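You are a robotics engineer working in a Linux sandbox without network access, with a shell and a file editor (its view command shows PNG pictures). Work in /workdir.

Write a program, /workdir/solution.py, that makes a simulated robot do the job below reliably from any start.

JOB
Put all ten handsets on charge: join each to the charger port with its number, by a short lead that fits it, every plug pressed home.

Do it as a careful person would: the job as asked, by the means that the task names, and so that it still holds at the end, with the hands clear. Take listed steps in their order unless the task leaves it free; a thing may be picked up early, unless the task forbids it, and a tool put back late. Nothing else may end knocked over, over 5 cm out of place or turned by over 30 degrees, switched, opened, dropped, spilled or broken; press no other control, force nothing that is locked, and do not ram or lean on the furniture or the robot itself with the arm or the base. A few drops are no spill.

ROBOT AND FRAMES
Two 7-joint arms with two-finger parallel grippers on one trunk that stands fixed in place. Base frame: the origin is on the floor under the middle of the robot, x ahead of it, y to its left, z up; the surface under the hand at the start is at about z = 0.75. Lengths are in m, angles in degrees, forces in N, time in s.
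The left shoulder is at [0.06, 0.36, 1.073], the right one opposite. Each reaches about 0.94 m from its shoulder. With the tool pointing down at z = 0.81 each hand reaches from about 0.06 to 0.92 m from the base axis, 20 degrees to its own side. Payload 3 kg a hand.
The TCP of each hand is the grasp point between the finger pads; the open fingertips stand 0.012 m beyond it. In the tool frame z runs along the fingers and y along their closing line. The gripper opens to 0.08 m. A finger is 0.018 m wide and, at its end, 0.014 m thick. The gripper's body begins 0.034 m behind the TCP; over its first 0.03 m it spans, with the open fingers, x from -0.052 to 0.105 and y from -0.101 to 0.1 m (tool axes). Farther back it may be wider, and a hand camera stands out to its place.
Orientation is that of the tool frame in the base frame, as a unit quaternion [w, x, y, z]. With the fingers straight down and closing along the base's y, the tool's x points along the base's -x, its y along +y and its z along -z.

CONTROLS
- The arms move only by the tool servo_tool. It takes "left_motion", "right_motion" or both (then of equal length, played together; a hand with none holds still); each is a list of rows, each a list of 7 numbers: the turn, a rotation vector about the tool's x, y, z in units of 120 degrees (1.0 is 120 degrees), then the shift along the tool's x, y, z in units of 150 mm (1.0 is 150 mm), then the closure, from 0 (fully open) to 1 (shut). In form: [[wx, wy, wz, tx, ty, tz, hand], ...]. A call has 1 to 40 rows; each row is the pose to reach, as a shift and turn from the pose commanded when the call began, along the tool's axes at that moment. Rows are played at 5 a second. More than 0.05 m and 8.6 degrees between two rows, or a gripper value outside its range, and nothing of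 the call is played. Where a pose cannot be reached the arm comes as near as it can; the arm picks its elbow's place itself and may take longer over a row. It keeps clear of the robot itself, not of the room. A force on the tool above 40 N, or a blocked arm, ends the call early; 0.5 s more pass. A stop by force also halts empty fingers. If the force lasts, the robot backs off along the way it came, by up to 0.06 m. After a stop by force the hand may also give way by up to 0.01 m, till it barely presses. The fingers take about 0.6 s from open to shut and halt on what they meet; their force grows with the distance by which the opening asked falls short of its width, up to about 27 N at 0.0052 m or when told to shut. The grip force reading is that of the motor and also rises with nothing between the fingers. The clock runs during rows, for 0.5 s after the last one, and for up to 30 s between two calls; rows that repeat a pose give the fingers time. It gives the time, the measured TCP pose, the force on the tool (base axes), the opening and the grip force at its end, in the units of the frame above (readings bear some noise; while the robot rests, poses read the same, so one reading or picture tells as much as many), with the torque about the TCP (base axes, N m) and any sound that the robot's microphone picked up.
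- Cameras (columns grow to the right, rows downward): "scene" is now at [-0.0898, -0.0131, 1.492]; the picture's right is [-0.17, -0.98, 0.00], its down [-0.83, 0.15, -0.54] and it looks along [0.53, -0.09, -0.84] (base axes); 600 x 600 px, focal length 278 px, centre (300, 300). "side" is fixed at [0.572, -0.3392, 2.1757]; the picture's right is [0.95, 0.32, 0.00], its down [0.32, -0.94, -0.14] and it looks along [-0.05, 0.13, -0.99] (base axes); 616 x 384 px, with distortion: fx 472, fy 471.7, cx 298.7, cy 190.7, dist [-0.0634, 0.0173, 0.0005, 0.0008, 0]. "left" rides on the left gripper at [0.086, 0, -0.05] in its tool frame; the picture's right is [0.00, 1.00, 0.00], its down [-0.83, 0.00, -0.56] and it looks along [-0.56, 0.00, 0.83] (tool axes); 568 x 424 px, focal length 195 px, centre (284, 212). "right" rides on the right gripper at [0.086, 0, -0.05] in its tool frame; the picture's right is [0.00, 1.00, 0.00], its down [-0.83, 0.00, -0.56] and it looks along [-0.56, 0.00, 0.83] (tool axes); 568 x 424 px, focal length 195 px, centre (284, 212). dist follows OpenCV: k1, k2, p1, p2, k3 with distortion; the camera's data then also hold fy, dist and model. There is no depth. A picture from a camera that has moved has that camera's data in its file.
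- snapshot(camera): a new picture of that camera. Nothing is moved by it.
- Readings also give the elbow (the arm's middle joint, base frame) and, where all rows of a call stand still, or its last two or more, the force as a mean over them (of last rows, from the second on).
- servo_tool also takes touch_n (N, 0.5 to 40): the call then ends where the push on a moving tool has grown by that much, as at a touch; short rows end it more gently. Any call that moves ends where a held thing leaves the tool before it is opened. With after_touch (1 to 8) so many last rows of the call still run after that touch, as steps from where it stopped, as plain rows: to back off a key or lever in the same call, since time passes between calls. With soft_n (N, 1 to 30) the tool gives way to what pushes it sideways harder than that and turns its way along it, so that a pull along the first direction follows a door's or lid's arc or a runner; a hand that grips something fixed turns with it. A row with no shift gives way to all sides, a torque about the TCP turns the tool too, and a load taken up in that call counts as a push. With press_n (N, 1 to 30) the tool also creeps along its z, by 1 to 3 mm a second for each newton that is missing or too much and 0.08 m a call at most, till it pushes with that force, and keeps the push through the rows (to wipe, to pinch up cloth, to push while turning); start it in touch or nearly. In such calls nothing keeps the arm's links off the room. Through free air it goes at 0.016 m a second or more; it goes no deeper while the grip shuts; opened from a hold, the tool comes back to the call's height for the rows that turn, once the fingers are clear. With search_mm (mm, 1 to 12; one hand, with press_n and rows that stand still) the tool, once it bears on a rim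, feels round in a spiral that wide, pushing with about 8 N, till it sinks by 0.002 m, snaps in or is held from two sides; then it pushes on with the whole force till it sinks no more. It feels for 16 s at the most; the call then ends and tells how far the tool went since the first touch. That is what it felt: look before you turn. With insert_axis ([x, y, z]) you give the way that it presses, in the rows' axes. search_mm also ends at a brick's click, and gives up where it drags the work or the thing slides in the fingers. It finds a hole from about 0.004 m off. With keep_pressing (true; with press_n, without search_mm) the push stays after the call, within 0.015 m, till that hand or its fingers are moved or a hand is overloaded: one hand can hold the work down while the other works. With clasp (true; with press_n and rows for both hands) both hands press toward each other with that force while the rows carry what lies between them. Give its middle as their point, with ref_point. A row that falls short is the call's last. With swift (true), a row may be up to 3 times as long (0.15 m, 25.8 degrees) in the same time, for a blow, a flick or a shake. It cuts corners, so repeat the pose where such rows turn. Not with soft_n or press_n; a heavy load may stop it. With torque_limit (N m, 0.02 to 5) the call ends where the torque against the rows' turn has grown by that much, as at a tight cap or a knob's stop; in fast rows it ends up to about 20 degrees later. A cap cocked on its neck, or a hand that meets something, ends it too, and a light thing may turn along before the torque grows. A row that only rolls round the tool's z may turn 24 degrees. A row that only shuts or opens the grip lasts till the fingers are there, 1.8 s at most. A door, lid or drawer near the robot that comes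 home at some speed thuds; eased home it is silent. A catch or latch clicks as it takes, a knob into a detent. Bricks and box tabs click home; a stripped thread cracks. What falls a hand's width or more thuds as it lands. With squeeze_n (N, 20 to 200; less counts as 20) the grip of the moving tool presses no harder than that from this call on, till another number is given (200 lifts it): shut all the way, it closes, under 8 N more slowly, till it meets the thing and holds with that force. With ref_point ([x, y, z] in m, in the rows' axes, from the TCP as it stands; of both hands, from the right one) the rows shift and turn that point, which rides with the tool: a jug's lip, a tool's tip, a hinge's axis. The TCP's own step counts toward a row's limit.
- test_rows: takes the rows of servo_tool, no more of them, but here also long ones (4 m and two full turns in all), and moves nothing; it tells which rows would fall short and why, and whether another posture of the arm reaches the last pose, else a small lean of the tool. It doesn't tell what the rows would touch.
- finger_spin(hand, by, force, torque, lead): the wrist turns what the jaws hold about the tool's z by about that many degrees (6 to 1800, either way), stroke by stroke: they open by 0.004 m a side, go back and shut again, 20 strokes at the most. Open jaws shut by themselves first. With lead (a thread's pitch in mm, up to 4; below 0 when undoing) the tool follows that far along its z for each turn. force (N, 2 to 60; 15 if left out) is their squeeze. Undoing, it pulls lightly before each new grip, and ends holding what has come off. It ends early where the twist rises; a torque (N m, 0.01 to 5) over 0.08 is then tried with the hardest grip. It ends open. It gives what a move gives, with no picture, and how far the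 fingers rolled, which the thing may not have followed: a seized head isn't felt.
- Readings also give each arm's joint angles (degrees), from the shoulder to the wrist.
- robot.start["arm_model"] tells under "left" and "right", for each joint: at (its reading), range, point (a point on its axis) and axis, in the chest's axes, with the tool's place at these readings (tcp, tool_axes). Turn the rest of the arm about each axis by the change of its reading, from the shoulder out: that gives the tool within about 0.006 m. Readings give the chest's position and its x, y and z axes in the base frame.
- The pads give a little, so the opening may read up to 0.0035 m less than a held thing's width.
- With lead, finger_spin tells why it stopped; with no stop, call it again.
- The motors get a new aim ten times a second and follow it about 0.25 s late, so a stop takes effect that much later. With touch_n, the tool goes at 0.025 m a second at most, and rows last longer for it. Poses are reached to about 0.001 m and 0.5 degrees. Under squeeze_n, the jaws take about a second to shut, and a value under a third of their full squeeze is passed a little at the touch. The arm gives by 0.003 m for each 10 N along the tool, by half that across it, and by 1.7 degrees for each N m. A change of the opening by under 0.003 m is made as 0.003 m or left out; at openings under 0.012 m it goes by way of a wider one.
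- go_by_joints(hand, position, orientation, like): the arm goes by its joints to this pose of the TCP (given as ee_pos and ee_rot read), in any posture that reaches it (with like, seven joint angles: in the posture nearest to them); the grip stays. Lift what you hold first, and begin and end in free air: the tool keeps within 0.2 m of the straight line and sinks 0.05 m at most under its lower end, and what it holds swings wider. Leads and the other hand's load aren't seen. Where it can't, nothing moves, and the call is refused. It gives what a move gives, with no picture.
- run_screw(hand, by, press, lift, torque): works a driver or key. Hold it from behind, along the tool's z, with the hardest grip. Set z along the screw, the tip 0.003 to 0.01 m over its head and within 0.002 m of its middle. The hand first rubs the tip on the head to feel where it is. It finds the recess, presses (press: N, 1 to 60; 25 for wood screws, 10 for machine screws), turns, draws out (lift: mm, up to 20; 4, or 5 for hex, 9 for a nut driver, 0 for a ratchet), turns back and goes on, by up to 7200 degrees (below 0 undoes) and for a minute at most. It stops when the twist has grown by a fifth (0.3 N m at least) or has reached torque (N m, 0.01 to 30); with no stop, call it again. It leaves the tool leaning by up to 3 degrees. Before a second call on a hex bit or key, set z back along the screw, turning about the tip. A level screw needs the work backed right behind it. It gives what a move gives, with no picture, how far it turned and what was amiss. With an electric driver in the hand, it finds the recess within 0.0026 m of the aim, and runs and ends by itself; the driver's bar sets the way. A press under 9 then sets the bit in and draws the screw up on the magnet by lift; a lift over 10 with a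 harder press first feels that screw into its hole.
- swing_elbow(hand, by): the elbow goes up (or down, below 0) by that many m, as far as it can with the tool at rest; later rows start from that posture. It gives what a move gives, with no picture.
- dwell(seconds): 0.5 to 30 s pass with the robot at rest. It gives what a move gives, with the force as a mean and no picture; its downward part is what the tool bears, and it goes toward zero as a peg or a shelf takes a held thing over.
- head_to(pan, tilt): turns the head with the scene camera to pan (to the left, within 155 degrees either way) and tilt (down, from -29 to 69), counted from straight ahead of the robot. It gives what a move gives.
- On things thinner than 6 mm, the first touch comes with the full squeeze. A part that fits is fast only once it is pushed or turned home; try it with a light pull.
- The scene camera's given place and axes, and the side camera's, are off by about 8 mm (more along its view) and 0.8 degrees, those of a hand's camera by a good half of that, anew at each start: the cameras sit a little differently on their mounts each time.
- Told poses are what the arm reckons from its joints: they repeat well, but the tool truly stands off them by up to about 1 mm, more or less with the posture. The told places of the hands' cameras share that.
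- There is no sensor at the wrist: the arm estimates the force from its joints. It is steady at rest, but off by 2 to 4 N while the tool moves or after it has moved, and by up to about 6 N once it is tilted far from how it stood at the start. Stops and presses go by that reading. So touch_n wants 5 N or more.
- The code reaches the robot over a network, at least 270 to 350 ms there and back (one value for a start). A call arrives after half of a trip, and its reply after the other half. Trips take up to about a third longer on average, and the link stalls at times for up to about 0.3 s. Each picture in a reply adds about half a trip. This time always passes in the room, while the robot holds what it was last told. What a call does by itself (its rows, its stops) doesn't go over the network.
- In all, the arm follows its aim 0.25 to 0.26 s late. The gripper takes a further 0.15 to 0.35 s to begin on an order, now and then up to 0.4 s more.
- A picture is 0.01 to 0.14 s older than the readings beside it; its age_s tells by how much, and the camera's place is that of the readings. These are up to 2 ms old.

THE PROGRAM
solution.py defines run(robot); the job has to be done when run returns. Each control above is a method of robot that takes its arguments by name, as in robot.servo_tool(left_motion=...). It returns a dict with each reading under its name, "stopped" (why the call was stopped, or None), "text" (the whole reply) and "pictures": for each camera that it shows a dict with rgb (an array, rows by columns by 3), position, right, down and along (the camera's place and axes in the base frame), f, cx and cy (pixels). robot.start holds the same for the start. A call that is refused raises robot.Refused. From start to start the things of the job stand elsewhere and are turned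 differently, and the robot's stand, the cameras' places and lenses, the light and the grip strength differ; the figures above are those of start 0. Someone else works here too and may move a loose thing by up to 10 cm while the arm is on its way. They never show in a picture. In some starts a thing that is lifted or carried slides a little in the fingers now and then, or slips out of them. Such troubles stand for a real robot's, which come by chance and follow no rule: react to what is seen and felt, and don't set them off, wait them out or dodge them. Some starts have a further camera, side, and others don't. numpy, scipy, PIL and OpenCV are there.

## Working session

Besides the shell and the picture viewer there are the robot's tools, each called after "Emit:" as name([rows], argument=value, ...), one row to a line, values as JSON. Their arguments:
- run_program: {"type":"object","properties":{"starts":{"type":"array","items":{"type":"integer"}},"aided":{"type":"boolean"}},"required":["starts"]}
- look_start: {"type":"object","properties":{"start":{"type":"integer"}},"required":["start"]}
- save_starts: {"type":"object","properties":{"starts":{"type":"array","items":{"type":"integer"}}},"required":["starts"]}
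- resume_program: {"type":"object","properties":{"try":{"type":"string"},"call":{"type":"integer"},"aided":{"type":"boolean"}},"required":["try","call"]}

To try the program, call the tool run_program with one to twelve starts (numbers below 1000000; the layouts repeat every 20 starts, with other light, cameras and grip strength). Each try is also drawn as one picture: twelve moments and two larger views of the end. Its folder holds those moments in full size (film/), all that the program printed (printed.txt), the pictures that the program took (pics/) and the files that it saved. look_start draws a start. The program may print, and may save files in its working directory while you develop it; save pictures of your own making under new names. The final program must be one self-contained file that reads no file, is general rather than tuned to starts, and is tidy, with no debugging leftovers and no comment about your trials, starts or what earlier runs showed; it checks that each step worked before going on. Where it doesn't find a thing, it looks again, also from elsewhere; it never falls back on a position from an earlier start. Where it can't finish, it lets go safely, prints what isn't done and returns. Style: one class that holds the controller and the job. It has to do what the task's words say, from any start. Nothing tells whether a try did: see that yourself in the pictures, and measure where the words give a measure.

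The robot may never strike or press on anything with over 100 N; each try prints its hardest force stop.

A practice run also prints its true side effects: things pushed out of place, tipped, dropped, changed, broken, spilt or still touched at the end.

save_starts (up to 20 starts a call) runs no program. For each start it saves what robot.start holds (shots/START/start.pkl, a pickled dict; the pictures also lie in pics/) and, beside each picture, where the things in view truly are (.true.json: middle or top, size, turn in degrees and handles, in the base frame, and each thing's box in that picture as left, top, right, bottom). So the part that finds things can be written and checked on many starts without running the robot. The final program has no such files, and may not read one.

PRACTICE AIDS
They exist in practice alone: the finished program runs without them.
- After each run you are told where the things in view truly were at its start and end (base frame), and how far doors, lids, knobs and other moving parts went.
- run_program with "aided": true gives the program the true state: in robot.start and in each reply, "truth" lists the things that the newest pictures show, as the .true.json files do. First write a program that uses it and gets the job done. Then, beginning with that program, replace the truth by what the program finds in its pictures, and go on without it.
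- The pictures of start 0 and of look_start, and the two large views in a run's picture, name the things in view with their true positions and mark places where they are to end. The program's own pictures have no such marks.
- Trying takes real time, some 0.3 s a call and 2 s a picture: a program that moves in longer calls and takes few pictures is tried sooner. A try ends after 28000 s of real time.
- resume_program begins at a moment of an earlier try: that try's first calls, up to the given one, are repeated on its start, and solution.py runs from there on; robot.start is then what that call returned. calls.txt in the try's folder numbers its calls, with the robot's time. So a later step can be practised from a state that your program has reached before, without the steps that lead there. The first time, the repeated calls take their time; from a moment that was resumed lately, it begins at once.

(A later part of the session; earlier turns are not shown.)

```bash
cd /workdir; cat src/d_ctl.py; cat src/z_run.py
```

```text
class Setback(Exception):
    """A step didn't work; the job may try it again."""


class Refusal(Setback):
    """The robot refused a call, and nothing has moved."""


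class ChargingJob:
    """The controller of both arms, and the job that they do."""

    def __init__(self, robot):
        self.robot = robot
        self.state = dict(robot.start)
        chest = np.array(self.state['chest position'])
        self.arms = {hand: arm_chain(self.state['arm_model'][hand], chest, SIDE[hand]) for hand in HANDS}
        self.opening = {hand: OPEN for hand in HANDS}
        self.held = {hand: None for hand in HANDS}
        self.mount = {hand: np.zeros(6) for hand in HANDS}      # each camera's true place, less the told one
        self.origin, self.yaw = np.zeros(3), 0.0                # of the station's frame
        self.slots = []
        self.heard = Counter()                                  # sounds: a plug snaps home and pops out
        self.doubts = []                                        # what is to be told at the end
        self.loose = {}                                         # plugs by the zone that they were last seen in
        self.changed = set(ZONES)                               # zones that want a new look
        self.tried = []                                         # (plug, pose) of grips that came to nothing

    # ------------------------------------------------------------ controller

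    def call(self, control, **arguments):
        try:
            reply = getattr(self.robot, control)(**arguments)
        except self.robot.Refused as refusal:
            raise Refusal(refusal) from refusal
        self.state.update(reply)
        self.heard.update(re.findall(r'\w+', ' '.join(re.findall(r'^heard:(.*)', reply['text'], re.M))))
        return reply

    def pose(self, hand):
        w, x, y, z = self.state[hand + '_ee_rot']
        return np.array(self.state[hand + '_ee_pos'], float), Rotation.from_quat([x, y, z, w]).as_matrix()

    def width(self, hand):
        return self.state[hand + '_gripper_width']

    def row(self, hand, p, R):
        p0, R0 = self.pose(hand)
        spin = np.degrees(Rotation.from_matrix(R0.T @ R).as_rotvec()) / 120
        return [float(v) for v in (*spin, *(R0.T @ (p - p0) / 0.15), 1 - self.opening[hand] / OPEN)]

    def trace(self, hand, way):
        """One pose for each row along straight lines through the poses of way."""
        poses = [self.pose(hand)]
        for p, R, *slow in way:
            p0, R0 = poses[-1]
            spin = Rotation.from_matrix(R0.T @ R).as_rotvec()
            count = int(max(np.linalg.norm(p - p0) / min([0.047, *slow]), angle_between(R0, R) / 8.3)) + 1
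            poses += [(p0 + (p - p0) * i / count, R0 @ Rotation.from_rotvec(spin * i / count).as_matrix())
                      for i in range(1, count + 1)]
        return poses[1:]

    def move(self, ways, strict=True, **guard):
        """Move each hand through its poses (p, R), or (p, R, length of a row) for a slower stretch.
        Unless strict, it will do if the arm comes as near as it can."""
        traces = {hand: self.trace(hand, way) for hand, way in ways.items()}
        length = max(map(len, traces.values()))
        traces = {hand: poses + poses[-1:] * (length - len(poses)) for hand, poses in traces.items()}
        while length:
            count = min(length, 40)
            for hand, poses in traces.items():
                beyond = [angle_between(self.pose(hand)[1], R) > 160 for _, R in poses[:count]]
                count = max(1, beyond.index(True)) if any(beyond) else count
            free = self.play({hand: poses[:count] for hand, poses in traces.items()}, **guard)
            for hand, poses in traces.items():
                if free and not self.stands_at(hand, poses[count - 1]):
                    self.play({hand: self.trace(hand, [(*poses[count - 1], 0.03)])[:40]}, **guard)
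                if not self.stands_at(hand, poses[count - 1]):
                    if strict:
                        raise Setback(f'the {hand} hand fell short of its aim')
                    return
            traces, length = {hand: poses[count:] for hand, poses in traces.items()}, length - count

    def play(self, traces, **guard):
        reply = self.call('servo_tool', **guard, **{hand + '_motion': [self.row(hand, *pose) for pose in poses]
                                                    for hand, poses in traces.items()})
        if reply['stopped'] and 'blocked' not in reply['stopped']:
            raise Setback(reply['stopped'])
        return not reply['stopped']

    def stands_at(self, hand, pose):
        p, R = self.pose(hand)
        return np.linalg.norm(p - pose[0]) < 0.02 and angle_between(R, pose[1]) < 6

    def grip(self, hand, opening):
        self.opening[hand] = opening
        self.move({hand: [self.pose(hand)]})
        return self.width(hand)

    def within_reach(self, hand, pose):
        """The pose, or the nearest one that the arm can take toward the middle of its reach."""
        outward = (pose[0] - self.arms[hand].points[0]) * [1, 1, 0]
        poses = ((pose[0] + (0.5 * unit(outward) - outward) * share, pose[1]) for share in np.arange(0, 0.7, 0.05))
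        return next((near for near in poses if self.strain(hand, near) < 0.6), pose)

    def above(self, hand, pose):
        """The poses that lead up from this one to where the hand is over everything, with room to turn."""
        top = pose if pose[0][2] > HIGH - 0.01 else self.within_reach(hand, at_height(pose, HIGH))
        u, v, z = self.local(top[0])
        poses = [pose, top, (self.place(min(u, BACK - 0.14), max(v, RIGHT + 0.14), z), pose[1])]
        return [pose] + [now for before, now in zip(poses, poses[1:]) if np.linalg.norm(now[0] - before[0]) > 0.01]

    def swing_to(self, hand, pose):
        """Go to a pose through free air by the joints, which also brings the elbow up."""
        found = posture(self.arms[hand], pose)
        x, y, z, w = Rotation.from_matrix(pose[1]).as_quat().tolist()
        try:
            reply = self.call('go_by_joints', hand=hand, position=pose[0].tolist(), orientation=[w, x, y, z],
                              **({'like': found.angles.tolist()} if found else {}))
            if reply['stopped']:
                raise Setback(reply['stopped'])
        except Refusal:
            self.move({hand: route(self.arms[hand], self.pose(hand), [], pose)})

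    def park(self, hand):
        if np.linalg.norm(self.pose(hand)[0] - parking_pose(hand)[0]) > 0.03:
            self.move({hand: self.above(hand, self.pose(hand))[1:]}, strict=False)
            self.swing_to(hand, parking_pose(hand))

    def elbow_room(self, elbow):
        return gap(self.local(np.array([elbow])), WALLS) - 0.11

    def raise_elbow(self, hand):
        """Long turns of the wrist let the elbow sag aside: toward the wall, or to where it would swing right round
        on the next way down or up."""
        found = posture(self.arms[hand], self.pose(hand))
        if found and found.angles[1] < 20:
            cramped = self.elbow_room(self.state[hand + '_elbow']) < min(0.09, self.elbow_room(found.elbow) - 0.015)
            if cramped or abs(self.state[hand + '_joint angles'][2] - found.angles[2]) > 20:
                self.swing_to(hand, self.pose(hand))

    def travel(self, hand, pose):
        """Bring an empty hand to a pose: up, over everything, and down. A long way goes by the joints, unless
        their arc would meet the back wall."""
        self.park(OTHER[hand])
        rise, descent = self.above(hand, self.pose(hand)), self.above(hand, pose)[::-1]
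        across = route(self.arms[hand], rise[-1], [], descent[0])
        ends = self.local(np.array([rise[-1][0], descent[0][0]]))
        swings = len(across) > 8 and (ends[:, 0].min() < 0.03 or np.ptp(ends[:, 1]) < 0.2)
        self.move({hand: rise[1:] + ([] if swings else across)})
        if swings:
            self.swing_to(hand, descent[0])
        self.raise_elbow(hand)
        self.move({hand: descent[1:]})

    def look(self, hand):
        picture = self.call('snapshot', camera=hand)['pictures'][hand]
        told = np.array(picture['position']), np.column_stack([picture['right'], picture['down'], picture['along']])
        view = remounted(Thing(rgb=picture['rgb'], f=picture['f'], c=np.array([picture['cx'], picture['cy']]) - 0.5,
                               told=told, hand=hand, tool=self.pose(hand)), self.mount[hand])
        p, R = view.tool
        fingertips = project(view, p + R @ [0.011, 0, 0.013])[1]
        view.clear = np.zeros(view.rgb.shape[:2], np.uint8)
        view.clear[2:int(fingertips) - 2, 2:-2] = 1
        return view

    # ------------------------------------------------------------ the station

    def place(self, u, v, z):
        """A point of the station's frame, in the base frame."""
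        return self.origin + heading(self.yaw) * u + heading(self.yaw + 90) * v + Z * z

    def local(self, points):
        return (points - self.origin) @ np.column_stack([heading(self.yaw), heading(self.yaw + 90), Z])

    def sight_pads(self):
        """Where each camera sees its own finger pads, held up before the wall."""
        sightings = {}
        for x, z, lean in ((0.36, 1.33, 0), (0.4, 1.4, 20), (0.33, 1.25, -15)):
            hands = [hand for hand in HANDS if hand not in sightings]
            if hands:
                poses = {hand: (np.array([x, SIDE[hand] * 0.36, z]), tool(180, lean)) for hand in hands}
                self.move({hand: route(self.arms[hand], self.pose(hand), [], poses[hand]) for hand in hands})
            for hand in hands:
                view = self.look(hand)
                pixels = find_pads(view.rgb)
                if pixels is not None:
                    sightings[hand] = view, pixels
        return list(sightings.values())

    def calibrate(self, pads, ports):
        """Fit the cameras' mounts and the station's frame to the sightings of pads and ports."""
        def misses(x):
            mounts = dict(zip(HANDS, x[3:].reshape(2, 6)))
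            row = np.c_[placed(x[None, :3], port_row())[0], np.full(COUNT, PORT_Z)]
            parts = [mount / MOUNT_SPREAD for mount in mounts.values()]
            sightings = [(view, view.tool[0] + PADS_AT @ view.tool[1].T, pixels, 0.4) for view, pixels in pads]
            sightings += [(view, row[indices], pixels, 0.5) for view, indices, pixels in ports]
            parts += [(project(remounted(view, mounts[view.hand]), points) - pixels) / spread
                      for view, points, pixels, spread in sightings]
            return np.concatenate([part.ravel() for part in parts])

        x = np.r_[self.origin[:2], self.yaw, self.mount['left'], self.mount['right']]
        x = least_squares(misses, x, loss='soft_l1', x_scale=np.r_[0.01, 0.01, 1, MOUNT_SPREAD, MOUNT_SPREAD]).x
        self.origin, self.yaw, self.mount = np.r_[x[:2], 0], x[2], dict(zip(HANDS, x[3:].reshape(2, 6)))

    def locate_charger(self):
        for eye in ((0.42, -0.12, 1.15), (0.4, -0.03, 1.18), (0.44, -0.22, 1.2)):
            self.move({'right': route(self.arms['right'], self.pose('right'), [], camera_pose(eye, 180, -20))})
            rough = find_charger(self.look('right'))
            if rough is not None:
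                self.origin, self.yaw = np.r_[rough[:2], 0], rough[2]
                return
        raise Setback('the charger was not found')

    def survey(self):
        """Find the station, its ports and the handsets' sockets, and true up the cameras on the way."""
        pads = self.sight_pads()
        self.calibrate(pads, [])
        self.locate_charger()
        views, ports = [], []
        for hand in ('right', 'left'):
            side = SIDE[hand]
            for v, yaw in ((-0.11, 180), (0, 180), (0, 110), (0.12, 180)):
                pose = self.within_reach(hand, camera_pose(self.place(0.03, side * v, 1.025), side * yaw, -15))
                if views and views[-1].hand == hand:
                    self.move({hand: [pose]}, strict=False)
                else:
                    self.travel(hand, pose)
                view = self.look(hand)
                seen = find_ports(view, np.r_[self.origin[:2], self.yaw])
                near = [(i, p) for i, p in seen if abs(p - view.p)[1] < 0.16]
                if len(near) > 3:
                    ports.append((view, [i for i, _ in near], project(view, [p for _, p in near])))
                views.append(view)
        if len({i for _, indices, _ in ports for i in indices}) < COUNT:
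            raise Setback('not all ports were found')
        self.calibrate(pads, ports)
        views = [remounted(view, self.mount[view.hand]) for view in views]
        self.slots = [self.find_slot(views, index, v) for index, (_, v) in enumerate(port_row())]

    def find_slot(self, views, index, v):
        """A port, the socket of the handset with its number, and the colour of the lead that fits that socket.
        It also keeps how many of its lead's ends are in, and the opening at which the wide plug was held."""
        options = []
        for colour in COLOURS:
            holes = sight_hole(views, self.place(SOCKET_BACK, v, SOCKET_Z[colour]), colour, 0.005)
            holes = [(point, score) for point, score in holes if score > 0.2]
            if holes:
                options.append((sum(score for _, score in holes), colour, np.median([p for p, _ in holes], 0)))
        if not options:
            raise Setback(f'the socket of handset {index + 1} was not found')
        _, colour, socket = max(options, key=lambda option: option[0])
        return Thing(number=index + 1, v=v, port=self.place(0, v, PORT_Z), socket=socket, colour=colour,
                     ends_in=0, grip=None, hanging=False)


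def run(robot):
    ChargingJob(robot).work()
```

```bash
cd /workdir; sed -n 1,390p src/e_job.py
```

```text
    # ------------------------------------------------------------ finding and taking plugs

    def plugs_in(self, view, low, high, shapes, least=0.6):
        """The plugs that a view shows on the bench between two corners (u, v)."""
        corners = np.array([self.place(u, v, 0) for u in (low[0], high[0]) for v in (low[1], high[1])])
        plan = plan_view(view, corners.min(0), corners.max(0), TABLE + 0.004, 0.001)
        points = self.local(plan.points.reshape(-1, 3))
        bench = ((points[:, :2] > [FRONT, RIGHT + 0.006]) & (points[:, :2] < [BACK - 0.006, LEFT])).all(1)
        bench &= ~hidden(self.local(view.p), points, np.vstack([STATION, STANDING_PLUGS]))
        plan.seen &= bench.reshape(plan.seen.shape)
        if plan.seen.mean() < 0.05:
            return []
        mark_leads(plan)
        plugs = [plug for plug in find_plugs(plan, shapes, min(least, 0.5)) if plug.score > least + 0.09 * plug.on_edge]
        for plug in plugs:
            points = covered(plug)
            u, v, _ = self.local(points).T
            plug.covered = points[(u < 0.01) | (abs(v - CORD) > 0.008)]
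        return plugs

    def scan(self, zone, search=0):
        """Look at a zone of the bench; each further search looks from somewhere else, and takes poorer matches."""
        hand, (u, v, z), lean, low, high = ZONES[zone]
        eye = self.place(u + (0, 0.02, -0.02)[search], v + (0, -0.06, 0.06)[search], z)
        self.opening[hand] = PINCH
        self.travel(hand, self.within_reach(hand, camera_pose(eye, 180, lean)))
        self.loose[zone] = self.plugs_in(self.look(hand), low, high, shapes_of(COLOURS), 0.6 - 0.07 * search)
        self.changed.discard(zone)
        return self.loose[zone]

    def others(self, plug):
        """The known plugs of other leads than this one's."""
        return [other for plugs in self.loose.values() for other in plugs if not one_lead(plug, other)]

    def disturb(self, points):
        """Note that leads near these points may have been moved."""
        spots = self.local(points)[:, :2]
        self.changed |= {zone for zone, (*_, low, high) in ZONES.items()
                         if ((spots > np.array(low) - 0.02) & (spots < np.array(high) + 0.02)).all(1).any()}

    def forget(self, plug):
        """Note that a plug's lead is taken from where it lay."""
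        ends = [plug] + [end for plugs in self.loose.values() for end in plugs if one_lead(plug, end)]
        self.loose = {zone: [p for p in plugs if all(np.linalg.norm(p.middle - end.middle) > 0.01 for end in ends)]
                      for zone, plugs in self.loose.items()}
        self.disturb(course(plug))

    def look_closely(self, hand, plug, grip):
        """Bring the hand over a grip and find its plug anew from there, if that shows from there."""
        self.tried.append((plug, grip.pose))
        self.opening[hand] = PINCH
        self.travel(hand, raised(grip.pose, 0.075))
        self.tried[-1] = plug, None
        view, spot = self.look(hand), self.local(plug.middle)[:2]
        plugs = self.plugs_in(view, spot - 0.16, spot + 0.16, shapes_of([plug.colour]), min(0.5, plug.score - 0.1))
        plugs = [p for p in plugs if np.linalg.norm(p.middle - plug.middle) < 0.015]
        ends = plug.middle + np.outer([-0.03, 0.025], heading(plug.yaw))
        if not plugs and sample(view.clear, project(view, ends)).all():
            raise Setback('the plug is not where it was seen')
        return plugs[0] if plugs and plugs[0].score > 0.6 else plug

    def standing_plugs(self):
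        """Boxes round the plugs that are in their ports and sockets."""
        boxes = [[[-0.01, slot.v - 0.006, 0], [0.01, slot.v + 0.006, 0.82]] for slot in self.slots if slot.ends_in]
        boxes += [[[0.068, slot.v - 0.006, 0], [0.086, slot.v + 0.006, slot.socket[2] + 0.033]]
                  for slot in self.slots if slot.ends_in == 2]
        return np.reshape(boxes, (-1, 2, 3))

    def strain(self, hand, pose):
        """0 for a pose that the arm takes with ease, more near a joint's end, a wall or the station, infinite
        where it can't take it."""
        found = posture(self.arms[hand], pose)
        if found is None or gap(self.local(found.wrist[None]), WALLS) < 0.075:
            return np.inf
        q, limits = found.angles, self.arms[hand].limits
        spare = np.minimum(q - limits[:, 0], limits[:, 1] - q) - [0, 0, 0, 5, 0, 0, 0]
        spare = min(spare.min(), q[3] - 22, 300 * self.elbow_room(found.elbow))
        room = gap(self.local(found.forearm), np.vstack([STATION, self.standing_plugs()])) - FOREARM_RADIUS
        return np.inf if spare < 3 or room < 0 else max(0, 12 - spare) / 10 + max(0, 0.02 - room) / 0.012

    def crowding(self, pose, opening=PINCH):
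        """0 where a hand has room, more near the station or a finished lead, infinite where it would strike."""
        p, R = pose
        body, fingers = (self.local(p + points @ R.T) for points in (HAND_POINTS, finger_points(opening)))
        fixed = np.vstack([STATION, WALLS])
        room = gap(body, fixed)
        if body[:, 2].min() < TABLE + 0.01 or room < 0.005 or gap(fingers, fixed) < 0.003:
            return np.inf
        if gap(body, self.standing_plugs()) < 0.003:
            return np.inf
        loops = [[[-0.012, slot.v - 0.03, 0], [0.09, slot.v + 0.03, 0.98]] for slot in self.slots if slot.ends_in == 2]
        return max(0, 0.018 - room) / 0.006 + max(0, 0.025 - gap(body, np.reshape(loops, (-1, 2, 3)))) / 0.02

    def trouble(self, hand, pose, top, opening=PINCH):
        """How awkward it is to bring a hand straight down to pose from the height top; infinite where it can't."""
        cost = self.crowding(pose, opening)
        return cost + (cost < np.inf and max(self.strain(hand, at_height(pose, z)) for z in (pose[0][2], 0.87, top)))

    def misses(self, plug):
        return sum(np.linalg.norm(plug.middle - other.middle) < 0.015 for other, _ in self.tried)

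    def misgiving(self, plug, grip):
        """The cost of what lies under the fingers, and of having tried this grip before."""
        p, R = grip.pose
        return clutter(plug.plan, grip) + 3 * sum(np.linalg.norm(p - pose[0]) < 0.008 and angle_between(R, pose[1]) < 7
                                                  for _, pose in self.tried if pose)

    def plan_pick(self, hand, plug, top):
        """The grip that a plug can be passed on from (the front of its body, camera ahead): (cost, grip)."""
        options = []
        for skew in (0, -12, 12, -24, 24):
            point = plug.face + heading(plug.yaw + skew) * GRIP_AHEAD
            grip = pinch_at(point, plug.yaw, PLUGS[plug.kind][1] / 2, skew=skew)
            options.append((abs(skew) / 12 + self.misgiving(plug, grip) + self.trouble(hand, grip.pose, top), grip))
        return min(options, key=lambda option: option[0])

    def plan_pinch(self, hands, plug, toward=0, length=0.22, near=None):
        """The cheapest of all grips on a plug or on this length of its cable, to lay it down pointing toward the
        left (1) or right (-1): (cost, hand, grip). Only upright fingers hold a cable."""
        skews, leans = [0, -20, 20, -40, 40], [0, -12, 10, 18, -28]
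        options = [((skew / 28) ** 2 + abs(lean) / 25 + lift / 0.002,
                    pinch_at(plug.middle, plug.yaw, PLUGS[plug.kind][1] / 2, side, skew, lean, lift))
                   for side, skew, lean, lift in grid([0, 180], skews + [-52, 52, -62, 62], leans, [0, 0.003])
                   if not lift or abs(lean) < 15 and plug.kind != 'white']
        options += [(4 + len(self.tried) + 0.05 * i + (skew / 28) ** 2 + abs(lean) / 5,
                     pinch_at(np.r_[plug.cable[i, :2], 0], plug.cable[i, 2] + 180, 0.0035, side, skew, lean))
                    for i in range(3, min(len(plug.cable) - 2, int(length / CABLE_STEP)), 2)
                    for side, skew, lean in grid([0, 180], skews + [-55, 55, -69, 69], [0, -10, 10])]
        if near:
            options = [(cost + angle_between(near.pose[1], grip.pose[1]) / 45, grip) for cost, grip in options]
        best = np.inf, None, None
        for cost, grip in sorted(options, key=lambda option: option[0]):
            if cost >= best[0]:
                break
            cost += self.misgiving(plug, grip)
            for hand in hands:
                # Each wrist lays a lead down best with its camera toward its own side.
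                total = cost + 1.5 * (SIDE[hand] * toward * heading(grip.side)[0] < 0)
                total += 0.3 * (SIDE[hand] * self.local(grip.pose[0])[1] < 0)
                if total < best[0]:
                    total += self.trouble(hand, grip.pose, CARRY, grip.opening)
                    best = min(best, (total, hand, grip), key=lambda option: option[0])
        return best

    def pinch(self, hand, plug, grip):
        """Lower the hand to a grip on the bench, and shut it."""
        pose = grip.pose
        self.tried[-1] = plug, pose
        self.opening[hand] = grip.opening
        way = route(self.arms[hand], self.pose(hand), [], raised(pose, 0.075))
        if len(way) > 4:        # a long turn down here would sweep through the finished leads
            self.travel(hand, way[-1])
            way = []
        self.move({hand: way + [(*raised(pose, 0.02), 0.025)]})
        self.move({hand: [(*raised(pose, 0.003), 0.004), (*pose, 0.002)]}, touch_n=14)
        if np.linalg.norm(self.pose(hand)[0] - pose[0]) > 0.004:
            raise Setback('the fingers did not get down to the bench')
        if self.grip(hand, 0) < 0.0004:
            raise Setback('the fingers shut on nothing')

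    def grasp(self, plug, toward, length=0.22):
        """Take hold of a plug or its cable in any way; gives the hand and its grip."""
        cost, hand, grip = self.plan_pinch(HANDS, plug, toward, length)
        if grip:
            seen = self.look_closely(hand, plug, grip)
            new_cost, _, new_grip = self.plan_pinch([hand], seen, toward, length, grip)
            if new_cost < cost + 3 or np.linalg.norm(seen.middle - plug.middle) > 0.004:
                plug, grip = seen, new_grip
        if grip is None:
            raise Setback('the lead cannot be reached as it lies')
        self.pinch(hand, plug, grip)
        return hand, grip

    def pick(self, hand, plug, top):
        """Take a plug by the front of its body, ready to be passed on; False where a close look shows no room."""
        kind = plug.kind
        plug = self.look_closely(hand, plug, self.plan_pick(hand, plug, top)[1])
        cost, grip = self.plan_pick(hand, plug, top)
        if cost > 8:
            return False
        self.pinch(hand, plug, grip)
        (p, R), width = self.pose(hand), self.width(hand)
        _, broad, thick, *_ = PLUGS[kind]
        rolled = max(0, width + PAD_GIVE - broad)       # onto its corners, a plug is wider and stands higher
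        height = thick + 2.4 * rolled if by_edges(kind, width) else broad
        face = np.array([R[:, 0] @ (plug.face - p), 0, p[2] - TABLE - height / 2])
        self.held[hand] = Thing(kind=kind, face=face, along=X, width=width)
        askew = kind == 'wide' and thick + 0.0005 < width < broad - 0.002
        if askew or not holds(kind, width):
            raise Setback('the plug does not lie squarely in the fingers')
        return True

    def check_hold(self, hand):
        if abs(self.width(hand) - self.held[hand].width) > 0.0015:
            raise Setback('the plug has slipped')

    # ------------------------------------------------------------ carrying leads

    def drawing_way(self, hand):
        """The rising way that draws a lead out from under another, as far as the arm can follow it: beside the
        station outward and forward, before it toward the middle."""
        p, R = self.pose(hand)
        u, v, z = self.local(p)
        lane = np.sign(v) * np.clip(abs(v), 0.31, 0.38)
        if u > 0.03 or u > -0.06 and abs(v) > 0.22:
            corners = np.array([(u, v), (u, lane), (min(u, -0.04), lane)])
        else:
            corners = np.array([(u, v), (STRIP, 0.8 * v), (STRIP, -v)])
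        gone = np.r_[0, np.cumsum(np.linalg.norm(np.diff(corners, axis=0), axis=1))]
        poses = [(self.place(*(np.interp(s, gone, column) for column in corners.T), z + 0.035 + 0.9 * s), R)
                 for s in np.arange(0.03, 0.28, 0.03)]
        return list(takewhile(lambda pose: self.strain(hand, pose) < 0.8, poses))

    def tangled(self, plug):
        """Whether another lead may lie across this one. Lifted on the spot, it would take that one along."""
        return (len(plug.cable) * CABLE_STEP < 0.1 or len(plug.covered) > 0
                or any(other.colour == plug.colour and contact(plug, other) for other in self.others(plug)))

    def carry_to_front(self, hand, pose, tangled=False):
        """Lift a lead and bring it round the station to a pose in front."""
        arm = self.arms[hand]
        way = [(*raised(self.pose(hand), 0.035), 0.015), *(self.drawing_way(hand) if tangled else [])]
        u, v, _ = self.local(way[-1][0])
        start, via = at_height(way[-1], CARRY), []
        if u > -0.06:
            aside = max(np.sign(v) * max(abs(v), 0.29), RIGHT + 0.14)
            start, via = (self.place(min(u, BACK - 0.14), aside, CARRY), start[1]), [self.place(-0.09, aside, CARRY)]
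        way.append((*at_height(way[-1], max(way[-1][0][2], 0.99)), 0.035))

        def arched(near):       # the arm folds up too tightly unless it passes high before its own shoulder
            arch = min(0.41 - np.linalg.norm((near[0] - arm.points[0])[:2]), np.linalg.norm(near[0] - pose[0]))
            return raised(near, np.clip(arch, 0, 0.08))

        way.append((*arched(start), 0.04))
        turned_first = start[0], tool(tilt_and_yaw(arm, pose)[3])
        turn, rest = np.diff([tilt_and_yaw(arm, near)[3] for near in (start, turned_first, pose)])
        if SIDE[hand] * start[0][1] > 0.25 and abs(turn) > 60 and abs(rest) < 1:
            self.move({hand: way})      # a long turn before the shoulder would swing the elbow out to the wall
            way, start = [], turned_first
            self.swing_to(hand, arched(start))
        self.move({hand: way + [(*arched(near), 0.04) for near in route(arm, start, via, pose, 0.028)]})
        self.raise_elbow(hand)

    def plan_laying(self, hand, grip, spots, lying, rise, picker=None):
        """Where a hand begins and ends laying a lead down: at the cheapest of the spots (cost, point, heading) that
        is clear of the points lying there and that the picker can get at, from so far over and beside it."""
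        options = [(cost + max(0, 0.06 - distances(point[None], lying)[0]) / 0.01 + abs(lean - grip.lean) / 30,
                    point, yaw, lean) for cost, point, yaw in spots for lean in sorted({0, grip.lean})]
        best = np.inf, None, None
        for cost, point, yaw, lean in sorted(options, key=lambda option: option[0]):
            if cost >= best[0]:
                break
            end = raised(pinch_pose(point, yaw + grip.side, lean), 0.002 + grip.lift + 0.00035 * abs(lean - grip.lean))
            start = min(((end[0] + rise, tool(yaw + grip.side + turn, lean)) for turn in (0, -25, 25)),
                        key=lambda pose: self.strain(hand, pose))
            cost += self.trouble(hand, end, 0.8) + self.strain(hand, start)
            cost += min(3, self.strain(hand, (end[0] + rise / 2, end[1])))
            if picker:
                cost += min(8, self.trouble(picker, pinch_pose(point + heading(yaw) * 0.02, yaw, 0), CARRY))
            best = min(best, (cost, start, end), key=lambda option: option[0])
        if best[1] is None:
            raise Setback('there is no place to lay the lead')
        return best[1:]

    def lay_down(self, hand, end):
        self.move({hand: route(self.arms[hand], self.pose(hand), [], raised(end, 0.02), 0.03)})
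        with suppress(Setback):     # the lead may meet the bench early
            self.move({hand: [(*end, 0.005)]}, touch_n=14)
        self.grip(hand, self.width(hand) + 0.013)

    def plan_drag(self, hand, pose, plug, lying):
        """The shift that draws a lead along the bench to where there is room at its plug, keeping it clear of the
        points lying there, of the station and of the bench's edge."""
        def cost(shift):
            swept = np.vstack([course(plug)[::2] + shift * share for share in (0.4, 0.7, 1, 1)])
            u, v, z = self.local(swept).T
            return (max(0, gap(self.local(plug.middle[None] + shift), ROOMY)) / 0.02 + np.linalg.norm(shift) / 0.15
                    + min(3, (distances(swept, lying) < 0.015).sum() / 8) + 8 * (gap(np.c_[u, v, z], STATION) < 0.004)
                    + max(0, FRONT + 0.03 - u.min(), v.max() - LEFT) / 0.008)

        def trouble(shift):
            poses = [(pose[0] + shift * share, pose[1]) for share in (0.25, 0.5, 0.75, 1)]
            return max(self.crowding(p, 0.016) for p in poses) / 2 + 2 * max(self.strain(hand, p) for p in poses[1::2])

        shifts = grid(np.arange(-0.2, 0.16, 0.025), np.arange(-0.2, 0.21, 0.025), [0])
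        _, best = cheapest([(cost(shift), shift) for shift in shifts if 0.045 < np.linalg.norm(shift) < 0.22], trouble)
        if best is None:
            raise Setback('there is no room to draw the lead out')
        return best[0]

    def fetch(self, plug, picker):
        """Bring a lead to the front of the station and lay it along the charger, the wide plug toward the picker's
        side. A lead that is held by its cable, or by a plug's corners, is just drawn some way along the bench."""
        wide = plug.kind == 'wide'
        toward = SIDE[picker] if wide else -np.sign(self.local(plug.middle)[1])
        hand, grip = self.grasp(plug, toward)
        lying, tangled = np.vstack([np.zeros((0, 3)), *map(course, self.others(plug))]), self.tangled(plug)
        self.forget(plug)
        if not 0.0045 < self.width(hand) < 0.019:
            p, R = raised(self.pose(hand), 0.02)
            shift = self.plan_drag(hand, (p, R), plug, lying)
            self.move({hand: [(p, R, 0.01), (p + shift, R, 0.025), (p + shift - Z * 0.012, R)]}, strict=False)
            self.grip(hand, self.width(hand) + 0.014)
            point = plug.middle + shift
            self.disturb(course(plug) + shift)
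        else:
            spots = [(abs(turn) / 50 + abs(v - toward * (0.05 if wide else 0.15)) / 0.3,
                      self.place(-0.125, v, 0), self.yaw + toward * (95 + turn))
                     for v, turn in grid(np.arange(-0.17, 0.3, 0.025), [0, 20, -25]) if v - toward * 0.3 < LEFT]
            rise = self.place(0.025, -toward * 0.2, CARRY - 0.045 - TABLE) - self.origin
            start, end = self.plan_laying(hand, grip, spots, lying, rise, wide and picker)
            self.carry_to_front(hand, start, tangled)
            self.lay_down(hand, end)
            far_end = end[0] - heading(self.yaw + 90) * toward * 0.25
            point = self.place(STRIP, 0.1, 0) if wide else far_end
            self.disturb(np.array([end[0], far_end]))
        spot = self.local(point)[:2]
        self.scan(min(ZONES, key=lambda zone: np.linalg.norm(spot - np.mean(ZONES[zone][3:], 0))))

    def topple(self, plug):
        """A folded lead can stand on edge, one strand over the other, so that every grip takes both. Brush across it
        toward the back, at a height that passes over a lead that lies flat."""
        point, across = course(plug)[:14][-1], heading(plug.yaw % 180 - 90)
        options = [(hand, [raised(pinch_pose(point + across * s, SIDE[hand] * yaw, 0), 0.013) for s in (-0.03, 0.035)])
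                   for hand in HANDS for yaw in range(0, 271, 45)]
        cost, hand, (start, end) = min(((sum(self.trouble(hand, pose, CARRY, 0) for pose in way), hand, way)
                                        for hand, way in options), key=lambda option: option[0])
        self.tried.append((plug, None))
        if cost < 6:
            self.opening[hand] = 0
            self.travel(hand, raised(start, 0.06))
            self.disturb(course(plug))
            self.move({hand: [(*start, 0.01), (*end, 0.005), (*raised(end, 0.06), 0.01)]}, touch_n=14)

    def take_lead(self, hand, colour):
        """End with the wide plug of a lead of this colour in the hand; gives whether that lay tangled.
        On edge, the two plugs of a lead look much alike, so such a plug is first laid down anew."""
        for fetches in range(8):
            plug = self.choose_plug(colour)
            if plug.on_edge and len(self.tried) % 3 == 1:
                self.topple(plug)
                continue
            ready = plug.kind == 'wide' and (fetches > 1 or not plug.on_edge)
            if ready and self.plan_pick(hand, plug, CARRY)[0] < 3 + 0.5 * fetches and self.pick(hand, plug, CARRY):
                tangled = self.tangled(plug)
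                self.forget(plug)
                return tangled
            self.fetch(plug, hand)
        raise Setback('no lead could be laid ready')

    def rank(self, plug):
        """Leads are taken from the front to the back: sooner where they lie in the way of the work or on top of a
        black lead, which is wanted early, and later where they lie under another or were tried in vain."""
        ends = [end for plugs in self.loose.values() for end in plugs if one_lead(plug, end)]
        u, v, _ = self.local(np.vstack([course(end) for end in (plug, *ends)])).T
        before, beside = ((u < -0.02) & (v > -0.11) & (v < 0.17)).any(), u[1] < -0.02 and v[1] > 0
        on_black = any(other.colour == 'black' and (distances(other.covered, course(plug)) < 0.005).any()
                       for other in self.others(plug))
        unready = plug.kind != 'wide' or plug.on_edge
        small_ones = sum(other.kind != 'wide' for other, _ in self.tried)
        return (u[1] - max(0.7 * before, 0.15 * beside, 0.3 * on_black) + 0.5 * (len(plug.covered) > 0)
                + (0.25 if before else 0.8) * unready + 0.3 * max(0, self.misses(plug) - 1)
                + 0.9 * small_ones * (plug.kind != 'wide') + 3 * max(0, 0.65 - plug.score))

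    def choose_plug(self, colour):
        """A plug of this colour that a hand can get at, from a fresh look."""
        for search in range(3):
            for _ in range(len(ZONES) + 1):
                seen = [(self.rank(plug), zone, plug) for zone, plugs in self.loose.items() for plug in plugs
                        if plug.colour == colour]
                seen += [(0.3 if zone in self.loose and zone != 'front' else -1, zone, None)
                         for zone in ZONES if zone in self.changed]
                for _, zone, plug in sorted(seen, key=lambda entry: entry[0]):
                    if zone in self.changed:
                        self.scan(zone, search)
                        break
                    if self.plan_pinch(HANDS, plug)[0] < 15 + 5 * search:
                        return plug
                else:
                    break
            self.loose, self.changed = {}, set(ZONES)
        raise Setback(f'no loose {colour} lead was found')

    # ------------------------------------------------------------ plugging in

    def plan_meeting(self, giver, options):
        """The giver's pose for the cheapest of the options (cost, place, heading and downward slope of its plug)."""
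        held, taker, best = self.held[giver], OTHER[giver], (np.inf, None)
        for cost, point, yaw, slope in sorted(options, key=lambda option: option[0]):
```

```bash
cd /workdir; sed -n 391,780p src/e_job.py
```

```text
            if cost >= best[0]:
                break
            R = tool(yaw, slope)
            pose = point - R @ held.face, R
            (waiting, S, _), *_, (p, _, _) = taking_way(pose, held)
            for hand, near in ((taker, (p, S)), (taker, (waiting, S)), (giver, pose)):
                cost += self.crowding(near) + 3 * self.strain(hand, near) if cost < best[0] else 0
            if held.kind != 'wide' and cost < best[0]:
                cost += max(self.crowding(turned((p, S), p, S[:, 2], turn)) for turn in (30, 50, 70, 90))
            best = min(best, (cost, pose), key=lambda option: option[0])
        if best[1] is None:
            raise Setback('the hands have no room to meet')
        return best[1]

    def shut_squarely(self, hand, held):
        """Shut the fingers on the flats of a small plug that the other hand holds. The first grip is across that
        hand's, which trues a plug that was picked up aslant. Where it is too wide, it tells how to turn the next."""
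        p, R = self.pose(hand)
        turns, openings = [0, 90], [held.width]
        for _ in range(4):
            if len(turns) > 2:
                self.grip(hand, PINCH)
            self.move({hand: [turned((p, R), p, R[:, 2], turns[-1])]})
            openings.append(self.grip(hand, 0))
            if by_flats(held.kind, openings[-1]) or not holds(held.kind, openings[-1]):
                break
            turns.append(flats_at(held.kind, turns, openings))
        return openings[-1]

    def hand_over(self, giver):
        """Pass the plug to the other hand, whose fingers then lie along it."""
        taker, held = OTHER[giver], self.held[giver]
        self.check_hold(giver)
        way = taking_way(self.pose(giver), held)
        self.opening[taker] = PINCH
        self.swing_to(taker, self.within_reach(taker, at_height(way[0], max(way[0][0][2], HIGH))))
        self.move({taker: way[:-1]})
        self.move({taker: way[-1:]}, touch_n=10)
        self.check_hold(giver)
        width = self.grip(taker, 0) if held.kind == 'wide' else self.shut_squarely(taker, held)
        if not holds(held.kind, width) or held.kind != 'black' and by_edges(held.kind, width):
            self.grip(taker, PINCH)
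            self.move({taker: way[::-1]}, strict=False)
            raise Setback('the plug was not taken over')
        (p, R), (q, S) = self.pose(giver), self.pose(taker)
        self.held[taker] = Thing(kind=held.kind, face=S.T @ (p + R @ held.face - q) * [1, 0, 1],
                                 along=unit(S.T @ R[:, 0] * [1, 0, 1]), width=width)
        self.held[giver], self.tried = None, []
        self.part_hands(giver, taker)

    def part_hands(self, giver, taker):
        """Take the giver away from the plug. Rolled round a small plug, the taker's body hangs over it, so the taker
        gives way: the farther, the less the giver could."""
        (p, R), (q, S) = self.pose(giver), self.pose(taker)
        self.grip(giver, PINCH)
        away = p + R @ [0.025, 0, -0.06], R
        self.move({giver: [(p + R @ [0.015, 0, -0.01], R, 0.015), away]}, strict=False)
        if self.held[taker].kind != 'wide':
            room = 0.05 + np.linalg.norm(self.pose(giver)[0] - away[0])
            self.move({taker: [(q - heading(self.yaw + 90) * room, S, 0.025)]}, strict=False)
        self.move({giver: [at_height(away, max(away[0][2] + 0.08, HIGH))]}, strict=False)
        self.swing_to(giver, parking_pose(giver))
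        self.check_hold(taker)

    def press(self, hand, poses, **how):
        """Press the held plug straight down through these poses; gives how far a search let it sink, and whether
        that came to an end by itself."""
        reply = self.call('servo_tool', **{hand + '_motion': [self.row(hand, *pose) for pose in poses]},
                          insert_axis=(-self.pose(hand)[1][2]).tolist(), **how)
        if not reply['stopped']:        # the hand's aim still lies below it, by as much as the arm gave
            self.move({hand: [raised(self.pose(hand), 0.0004 * self.state[hand + '_force'][2])]})
        went = re.search(r'first touch.*\[.*,(.*)\]', reply['text'])
        return -float(went.group(1)) if went else 0.0, bool(reply['stopped'])

    def press_home(self, hand, hole):
        """Feel the held plug into the hole under it and press it till it snaps. One that jams on the way has slipped
        round between the pads: where the hole was felt tells how far, and it is rocked about that lean. A search
        that runs out may have crept in unnoticed. Where no hole is felt, the next attempt allows for another slip."""
        held, snaps, yaw = self.held[hand], self.heard['snap'], self.yaw + 180
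        tip, guesses = PLUGS[held.kind][3], list(SLIPS)
        for attempt in range(len(SLIPS)):
            slip = guesses.pop(0)
            self.check_hold(hand)
            seated = upright(held, hole, yaw, slip)
            self.move({hand: [(*raised(seated, tip + 0.008), 0.006)]})
            sunk, noticed = self.press(hand, [self.pose(hand)] * 10, press_n=10 if attempt else 20, search_mm=5)
            p, R = self.pose(hand) if noticed else at_height(seated, self.pose(hand)[0][2])
            off = seated[0] - p
            if self.heard['snap'] == snaps and sunk > 0.0015 and off[2] < 0.007 and abs(off @ R[:, 1]) < 0.0045:
                felt = np.clip(np.degrees(off @ heading(yaw) / TIP_LEVER), -14, 14)
                leans = np.r_[0, felt / 2, felt + 6 * np.sin(np.linspace(0, 2 * np.pi, 13))]
                self.move({hand: [(p, R, 0.003)]})
                self.press(hand, [turned((p, R), hole, R[:, 1], -lean) for lean in leans], press_n=22)
                if abs(felt) > 4:
                    guesses.insert(0, slip + felt)
            if self.heard['snap'] > snaps:
                return
            self.move({hand: [(*at_height(self.pose(hand), seated[0][2] + tip + 0.012), 0.005)]})
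        raise Setback('the plug did not go home')

    def ease_off(self, hand, way):
        """Follow a way in short steps until a cable is felt to hold the hand back; gives whether none did."""
        pulls = []
        for pose in self.trace(hand, [(p, R, 0.008) for p, R, *_ in way]):
            self.move({hand: [pose]}, strict=False)
            pulls.append((0.6 * heading(self.yaw) - 0.8 * Z) @ self.state[hand + '_force'])
            if pulls[-1] > np.mean(pulls[:3]) + 3:
                return False
        return True

    def lifting_way(self, hand, p, R, length):
        """The way on which fingers that are ajar leave a seated plug."""
        up = -R[:, 2]
        clear = min([(p + up * length, R), (p + Z * length, R)], key=lambda pose: self.strain(hand, pose) > 0.6)
        return [(p + up * 0.003, R, 0.01), (p + up * 0.04, R, 0.012), (*clear, 0.03)]

    def leave_port(self, hand, slot):
        """Let go of a wide plug. A finished lead near it may lie round the block on the gripper's back, and would be
        torn out on the way up: where the hand feels it, it goes back down and slips out to the front or the side."""
        self.held[hand] = None
        self.grip(hand, AJAR)
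        p, R = self.pose(hand)
        way = self.lifting_way(hand, p, R, 0.11)
        if all(other.ends_in < 2 or abs(other.number - slot.number) > 2 for other in self.slots):
            self.move({hand: way}, strict=False)
        elif not self.ease_off(hand, way[1:]):
            for u, v, z in ((-0.07, 0, 0.006), (-0.04, -0.07, 0.025), (-0.04, 0.07, 0.025), (-0.1, 0, 0.006)):
                aside = p + self.place(u, v, z) - self.origin, tool(self.yaw + 180, 10)
                self.move({hand: [(p + Z * 0.025, R, 0.01), (p + Z * z, R, 0.006)]}, strict=False)
                if self.ease_off(hand, [aside]) and self.ease_off(hand, [raised(aside, 0.11 - z)]):
                    return

    def leave_socket(self, hand):
        """Let go of a small plug, draw the fingers back from its cable, and lift them away. A cable that runs round
        behind a finger would catch on its pad and pull the plug out: part way up, the fingers feel for one between
        them, and if it is there they go back down and draw the other way."""
        self.held[hand] = None
        self.grip(hand, AJAR)
        (p, R), way = self.pose(hand), []
        for back in (0.016, -0.022, 0.028):
            low, middle, top = self.lifting_way(hand, p - R[:, 0] * back, R, 0.14)
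            self.move({hand: way + [low, middle]}, strict=False)
            caught, way = self.grip(hand, 0) > 0.0004, [low]
            self.grip(hand, AJAR)
            if not caught:
                break
        self.move({hand: [top]}, strict=False)

    def trailing_way(self, hand, slot, held, u=-0.09):
        """The poses by which a hand trails its lead along the bench, from u, and brings the wide plug over a port."""
        way = [min((upright(held, self.place(du, slot.v + dv, z), self.yaw + 180, slip) for slip in (0, -10, -20)),
                   key=lambda pose: self.strain(hand, pose))
               for du, dv, z in ((u, 0.16, 1.03), (u / 2 - 0.02, 0.085, 0.925), (-0.04, 0.01, 0.82))]
        return way + [upright(held, slot.port + Z * 0.02, self.yaw + 180)]

    def taker(self, slot):
        """The hand that brings a wide plug to this slot's port: the left one, unless that is a strain on it."""
        def effort(hand):
            way = [min(3, self.strain(hand, pose)) for pose in self.trailing_way(hand, slot, wide_hold())]
            return 2 * self.strain(hand, upright(wide_hold(), slot.port, self.yaw + 180)) + np.mean(way)

        return min(HANDS, key=lambda hand: effort(hand) + 0.3 * (hand == 'right'))

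    def seat_wide(self, hand, slot, u=-0.09):
        """Trail the held lead along the bench, from u, and press its wide plug into the port."""
        start, *trail, over = self.trailing_way(hand, slot, self.held[hand], u)
        self.move({hand: route(self.arms[hand], self.pose(hand), [], start, 0.03)})
        self.raise_elbow(hand)
        self.move({hand: [(*pose, 0.025) for pose in trail] + [(*over, 0.015)]})
        self.press_home(hand, slot.port)
        slot.ends_in, slot.grip = 1, self.held[hand].width
        self.leave_port(hand, slot)

    def plug_in_wide(self, slot):
        giver = OTHER[self.taker(slot)]
        tangled, side = self.take_lead(giver, slot.colour), SIDE[giver]
        options = [(abs(u + 0.1) / 0.03 + abs(y) / 0.05, self.place(u, 0, CARRY - 0.03) * [1, 0, 1] + Y * side * y,
                    side * 90, 45) for u, y in grid([-0.125, -0.1, -0.075], [0.06, 0.03, 0, -0.03])]
        self.carry_to_front(giver, self.plan_meeting(giver, options), tangled)
        self.hand_over(giver)
        self.seat_wide(OTHER[giver], slot)

    def lay_anew(self, slot, u):
        """Pull the wide plug out again and put it back, so that the lead's free end comes to lie elsewhere.
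        It takes a deep grip, or the pull draws the plug out of the fingers. These come from the front: from above
        they would fold the cable down into the grip."""
        hand, held = self.taker(slot), wide_hold(0.005)
        p, R = upright(held, slot.port, self.yaw + 180)
        before = p - heading(self.yaw) * 0.045 + Z * 0.003
        self.opening[hand] = 0.024
        self.travel(hand, self.within_reach(hand, (before + Z * 0.12, R)))
        self.move({hand: [(before, R, 0.02)]}, strict=False)
        self.move({hand: [(p, R, 0.005)]}, touch_n=14)
        held.width = self.grip(hand, 0)
        if not PLUGS['wide'][2] - 0.0016 < held.width < slot.grip + 0.0004:
            slot.ends_in = int(held.width > 0.0004)
            self.leave_port(hand, slot)
            raise Setback('the wide plug was not caught cleanly')
        pops = self.heard['pop']
        with suppress(Setback):
            self.move({hand: [(p + Z * 0.03, R, 0.004)]})
        if self.heard['pop'] == pops:
            self.leave_port(hand, slot)
            raise Setback('the wide plug did not come out')
        slot.ends_in, self.heard['pop'], self.held[hand], self.tried = 0, pops, held, []
        start, middle, *_ = self.trailing_way(hand, slot, held, u)
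        self.move({hand: [(*middle, 0.012), (*raised(start, 0.06), 0.03)]})
        self.seat_wide(hand, slot, u)

    def lay_out(self, slot, plug):
        """Move the free end of a lead in its port to a clear spot where it can be picked up. Drawn nearly taut,
        the cable loses its kinks."""
        marked = plug.plan.points[::3, ::3][plug.plan.marks[::3, ::3, 2] > 0.7]
        lying = marked[distances(marked, course(plug)) > 0.012]
        hand, grip = self.grasp(plug, 1, 0.04)
        reach = 0.225 - np.linalg.norm((grip.pose[0] - plug.middle)[:2])
        spots = [(abs(u + 0.115) / 0.05 + (reach - np.hypot(u, v)) / 0.06 + abs(yaw - 105) / 50,
                  self.place(u, slot.v + v, 0), self.yaw + yaw)
                 for u, v, yaw in grid([-0.15, -0.125, -0.1, -0.075], [0.04, 0.08, 0.12, 0.15, 0.18], [85, 105, 130])
                 if np.hypot(u, v) < reach]
        start, end = self.plan_laying(hand, grip, spots, lying, Z * 0.05, 'left')
        lifted = raised(self.pose(hand), 0.05)
        self.move({hand: [(*lifted, 0.015)] + route(self.arms[hand], lifted, [], start, 0.025)})
        self.lay_down(hand, end)

    def find_free_end(self, slot):
        """The small plug of the lead in this slot's port, or None. Other leads may lie about there."""
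        def doubt(plug):
            known = any(np.linalg.norm(plug.middle - p.middle) < 0.006 for plugs in self.loose.values() for p in plugs)
            loose = any((distances(course(plug), course(p)) < 0.004).sum() > 10 for p in seen if p.kind == 'wide')
            inward = (plug.face - slot.port) @ heading(plug.yaw) < 0
            return distances(slot.port[None], course(plug))[0] + 0.1 * inward + 0.15 * known + 0.3 * loose

        shapes = [(slot.colour, False, slot.colour), (slot.colour, True, slot.colour), ('wide', False, slot.colour)]
        for u, v in ((-0.12, 0.1), (-0.12, -0.03), (-0.1, 0.2)):
            self.opening['left'] = PINCH
            self.travel('left', self.within_reach('left', camera_pose(self.place(u, slot.v + v, 1.03), 180, -20)))
            seen = self.plugs_in(self.look('left'), (FRONT, slot.v - 0.25), (0.05, slot.v + 0.3), shapes)
            ends = [p for p in seen
                    if p.kind != 'wide' and np.linalg.norm(p.face - slot.port) < 0.29 and doubt(p) < 0.25]
            if ends:
                return min(ends, key=lambda plug: doubt(plug) - 0.3 * plug.score)
        return None

    def take_free_end(self, slot):
        for u in (None, None, -0.115, None, -0.065, None):
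            plug = self.find_free_end(slot)
            ready = plug and self.plan_pick('left', plug, 0.9)[0] + 3 * self.misses(plug) < 6
            if ready and self.pick('left', plug, 0.9):
                return
            if plug and u is None and self.misses(plug) < 2 and self.plan_pinch(HANDS, plug, 1, 0.04)[0] < 18:
                self.lay_out(slot, plug)
            else:
                self.lay_anew(slot, u or -0.09)
        raise Setback('the free end does not come to lie within reach')

    def meetings_near(self, slot):
        """Where a lead that is held by its port may change hands, with slack and its cable in line."""
        options = []
        for u, v, z, yaw, slope in grid([-0.12, -0.09, -0.06], [0.07, 0.1], [0.88, 0.91, 0.94],
                                        [90, 105, 120, 135], [45, 60]):
            span = np.linalg.norm([u, v, z - PORT_Z - 0.032] - tool(yaw, slope)[:, 0] * 0.032)
            askew = abs(np.degrees(np.arctan2(v, u)) - yaw)
            if span < 0.185:
                cost = span / 0.03 + askew / 40 + slope / 30
                options.append((cost, self.place(u, slot.v + v, z), self.yaw + yaw, slope))
        return options

    def plug_in_small(self, slot):
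        self.take_free_end(slot)
        start = raised(self.pose('left'), 0.04)
        meeting = self.plan_meeting('left', self.meetings_near(slot))
        self.move({'left': [(*start, 0.015)] + route(self.arms['left'], start, [], meeting, 0.03)})
        self.hand_over('left')
        arm, held = self.arms['right'], self.held['right']
        over = upright(held, self.place(-0.02, slot.v + 0.03, 0.945), self.yaw + 200)
        end = upright(held, np.r_[slot.socket[:2], 0.935], self.yaw + 180)
        self.move({'right': route(arm, self.pose('right'), [], over, 0.03) + route(arm, over, [], end, 0.03)})
        self.press_home('right', slot.socket)
        slot.ends_in = 2
        self.leave_socket('right')

    # ------------------------------------------------------------ the job

    def set_down(self, hand, slot):
        """Lay what the hand holds on the bench in front of the charger. A plug that points along the fingers is let
        go aslant, with the cable hanging from the lower side: it could catch on a finger otherwise."""
        arm, held, side = self.arms[hand], self.held[hand], SIDE[hand]
        passed_on = held and held.along[2] > 0.5
        toward = -side if passed_on else side
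        if slot.ends_in:
            point = self.place(-0.125, min(slot.v + 0.17, 0.25), 0)
        else:
            point = self.place(STRIP, 0, 0) * X + Y * toward * 0.05
        ends = ([(point + Z * 0.82, tool(side * yaw, lean)) for lean in (45, 30, 15) for yaw in (90, 65)] if passed_on
                else [raised(pinch_pose(point, side * yaw, 0), 0.004) for yaw in (100, 130)])
        end = min(ends, key=lambda pose: self.strain(hand, pose))
        top = raised(end, 0.05) if slot.ends_in else at_height((end[0] - Y * toward * 0.18, end[1]), CARRY - 0.02)
        if passed_on or slot.ends_in:
            start = raised(self.pose(hand), 0.03)
            u, v, z = self.local(start[0])
            via = [self.place(-0.07, v + 0.04, max(z, 0.9))] if u > -0.04 else []
            self.move({hand: [(*start, 0.01)] + route(arm, start, via, top, 0.025)}, strict=False)
        else:
            self.carry_to_front(hand, top)
        self.lay_down(hand, end)
        self.grip(hand, OPEN if passed_on else PINCH)

    def recover(self, slot):
        """After a setback: put down what is held, and take both hands out of the way."""
        for hand in sorted(HANDS, key=lambda hand: self.held[hand] is not None):
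            with suppress(Setback):
                if self.opening[hand] == 0 and self.width(hand) > 0.001 and self.pose(hand)[0][2] > TABLE + 0.03:
                    if self.held[hand] or not self.held[OTHER[hand]]:
                        self.set_down(hand, slot)
            self.held[hand] = None
            with suppress(Setback):
                self.grip(hand, max(self.opening[hand], AJAR))
                p, R = self.pose(hand)
                if p[2] < 1.3:
                    self.move({hand: [(p - R[:, 2] * 0.09, R, 0.02)]}, strict=False)
            with suppress(Setback):
                self.park(hand)
        self.changed = set(ZONES)

    def inspect(self):
        """A plug was heard to pop out: see which of the holes that were filled shows again. A wide plug that hangs
        from its handset is out of the hands' reach."""
        def bareness(slot, end):
            point, kind = ((slot.port, 'wide'), (slot.socket, slot.colour))[end]
            return np.median([score for _, score in sight_hole(views, point, kind, 0.003)] or [0])

        views = []
        for v in (-0.19, -0.12, -0.05, 0.05, 0.12, 0.19):
            hand = 'left' if v > 0 else 'right'
            self.opening[hand] = PINCH
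            self.travel(hand, self.within_reach(hand, at_height(camera_pose(self.place(0.03, v, 0), 180, -15), HIGH)))
            views.append(self.look(hand))
        self.heard['pop'] -= 1
        filled = [(slot, end) for slot in self.slots for end in range(slot.ends_in) if not slot.hanging]
        slot, end = max(filled, key=lambda hole: bareness(*hole), default=(None, 0))
        if slot is None or bareness(slot, end) < 0.2:
            self.doubts.append('A plug was heard to come out, but no empty hole was seen.')
        elif end == slot.ends_in - 1:
            slot.ends_in = end
        else:
            slot.hanging = True

    def order(self):
        """From the right, but each handset after the lower ones near it: its plug would be in the hand's way."""
        waiting, order = self.slots[::-1], []
        while waiting:
            order.append(next(slot for slot in waiting if not any(
                abs(other.number - slot.number) <= 2 and other.socket[2] < slot.socket[2] - 0.01 for other in waiting)))
            waiting = [slot for slot in waiting if slot is not order[-1]]
        return order

    def connect(self, slot):
        for _ in range(8):
            try:
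                if self.heard['pop']:
                    self.inspect()
                if slot.ends_in == 2:
                    return
                (self.plug_in_small if slot.ends_in else self.plug_in_wide)(slot)
            except Setback as setback:
                print(f'handset {slot.number}: {setback}')
                self.recover(slot)

    def work(self):
        for _ in range(3):
            try:
                self.survey()
                break
            except Setback as setback:
                print(f'survey: {setback}')
        for _ in range(2):
            for slot in self.order():
                self.connect(slot)
        for hand in HANDS:
            with suppress(Setback):
                self.park(hand)
        done = [slot.number for slot in self.slots if slot.ends_in == 2 and not slot.hanging]
        missing = [number for number in range(1, COUNT + 1) if number not in done]
        print(f'Not on charge: handsets {missing}.' if missing else 'All plugs were pressed home.', *self.doubts)
```

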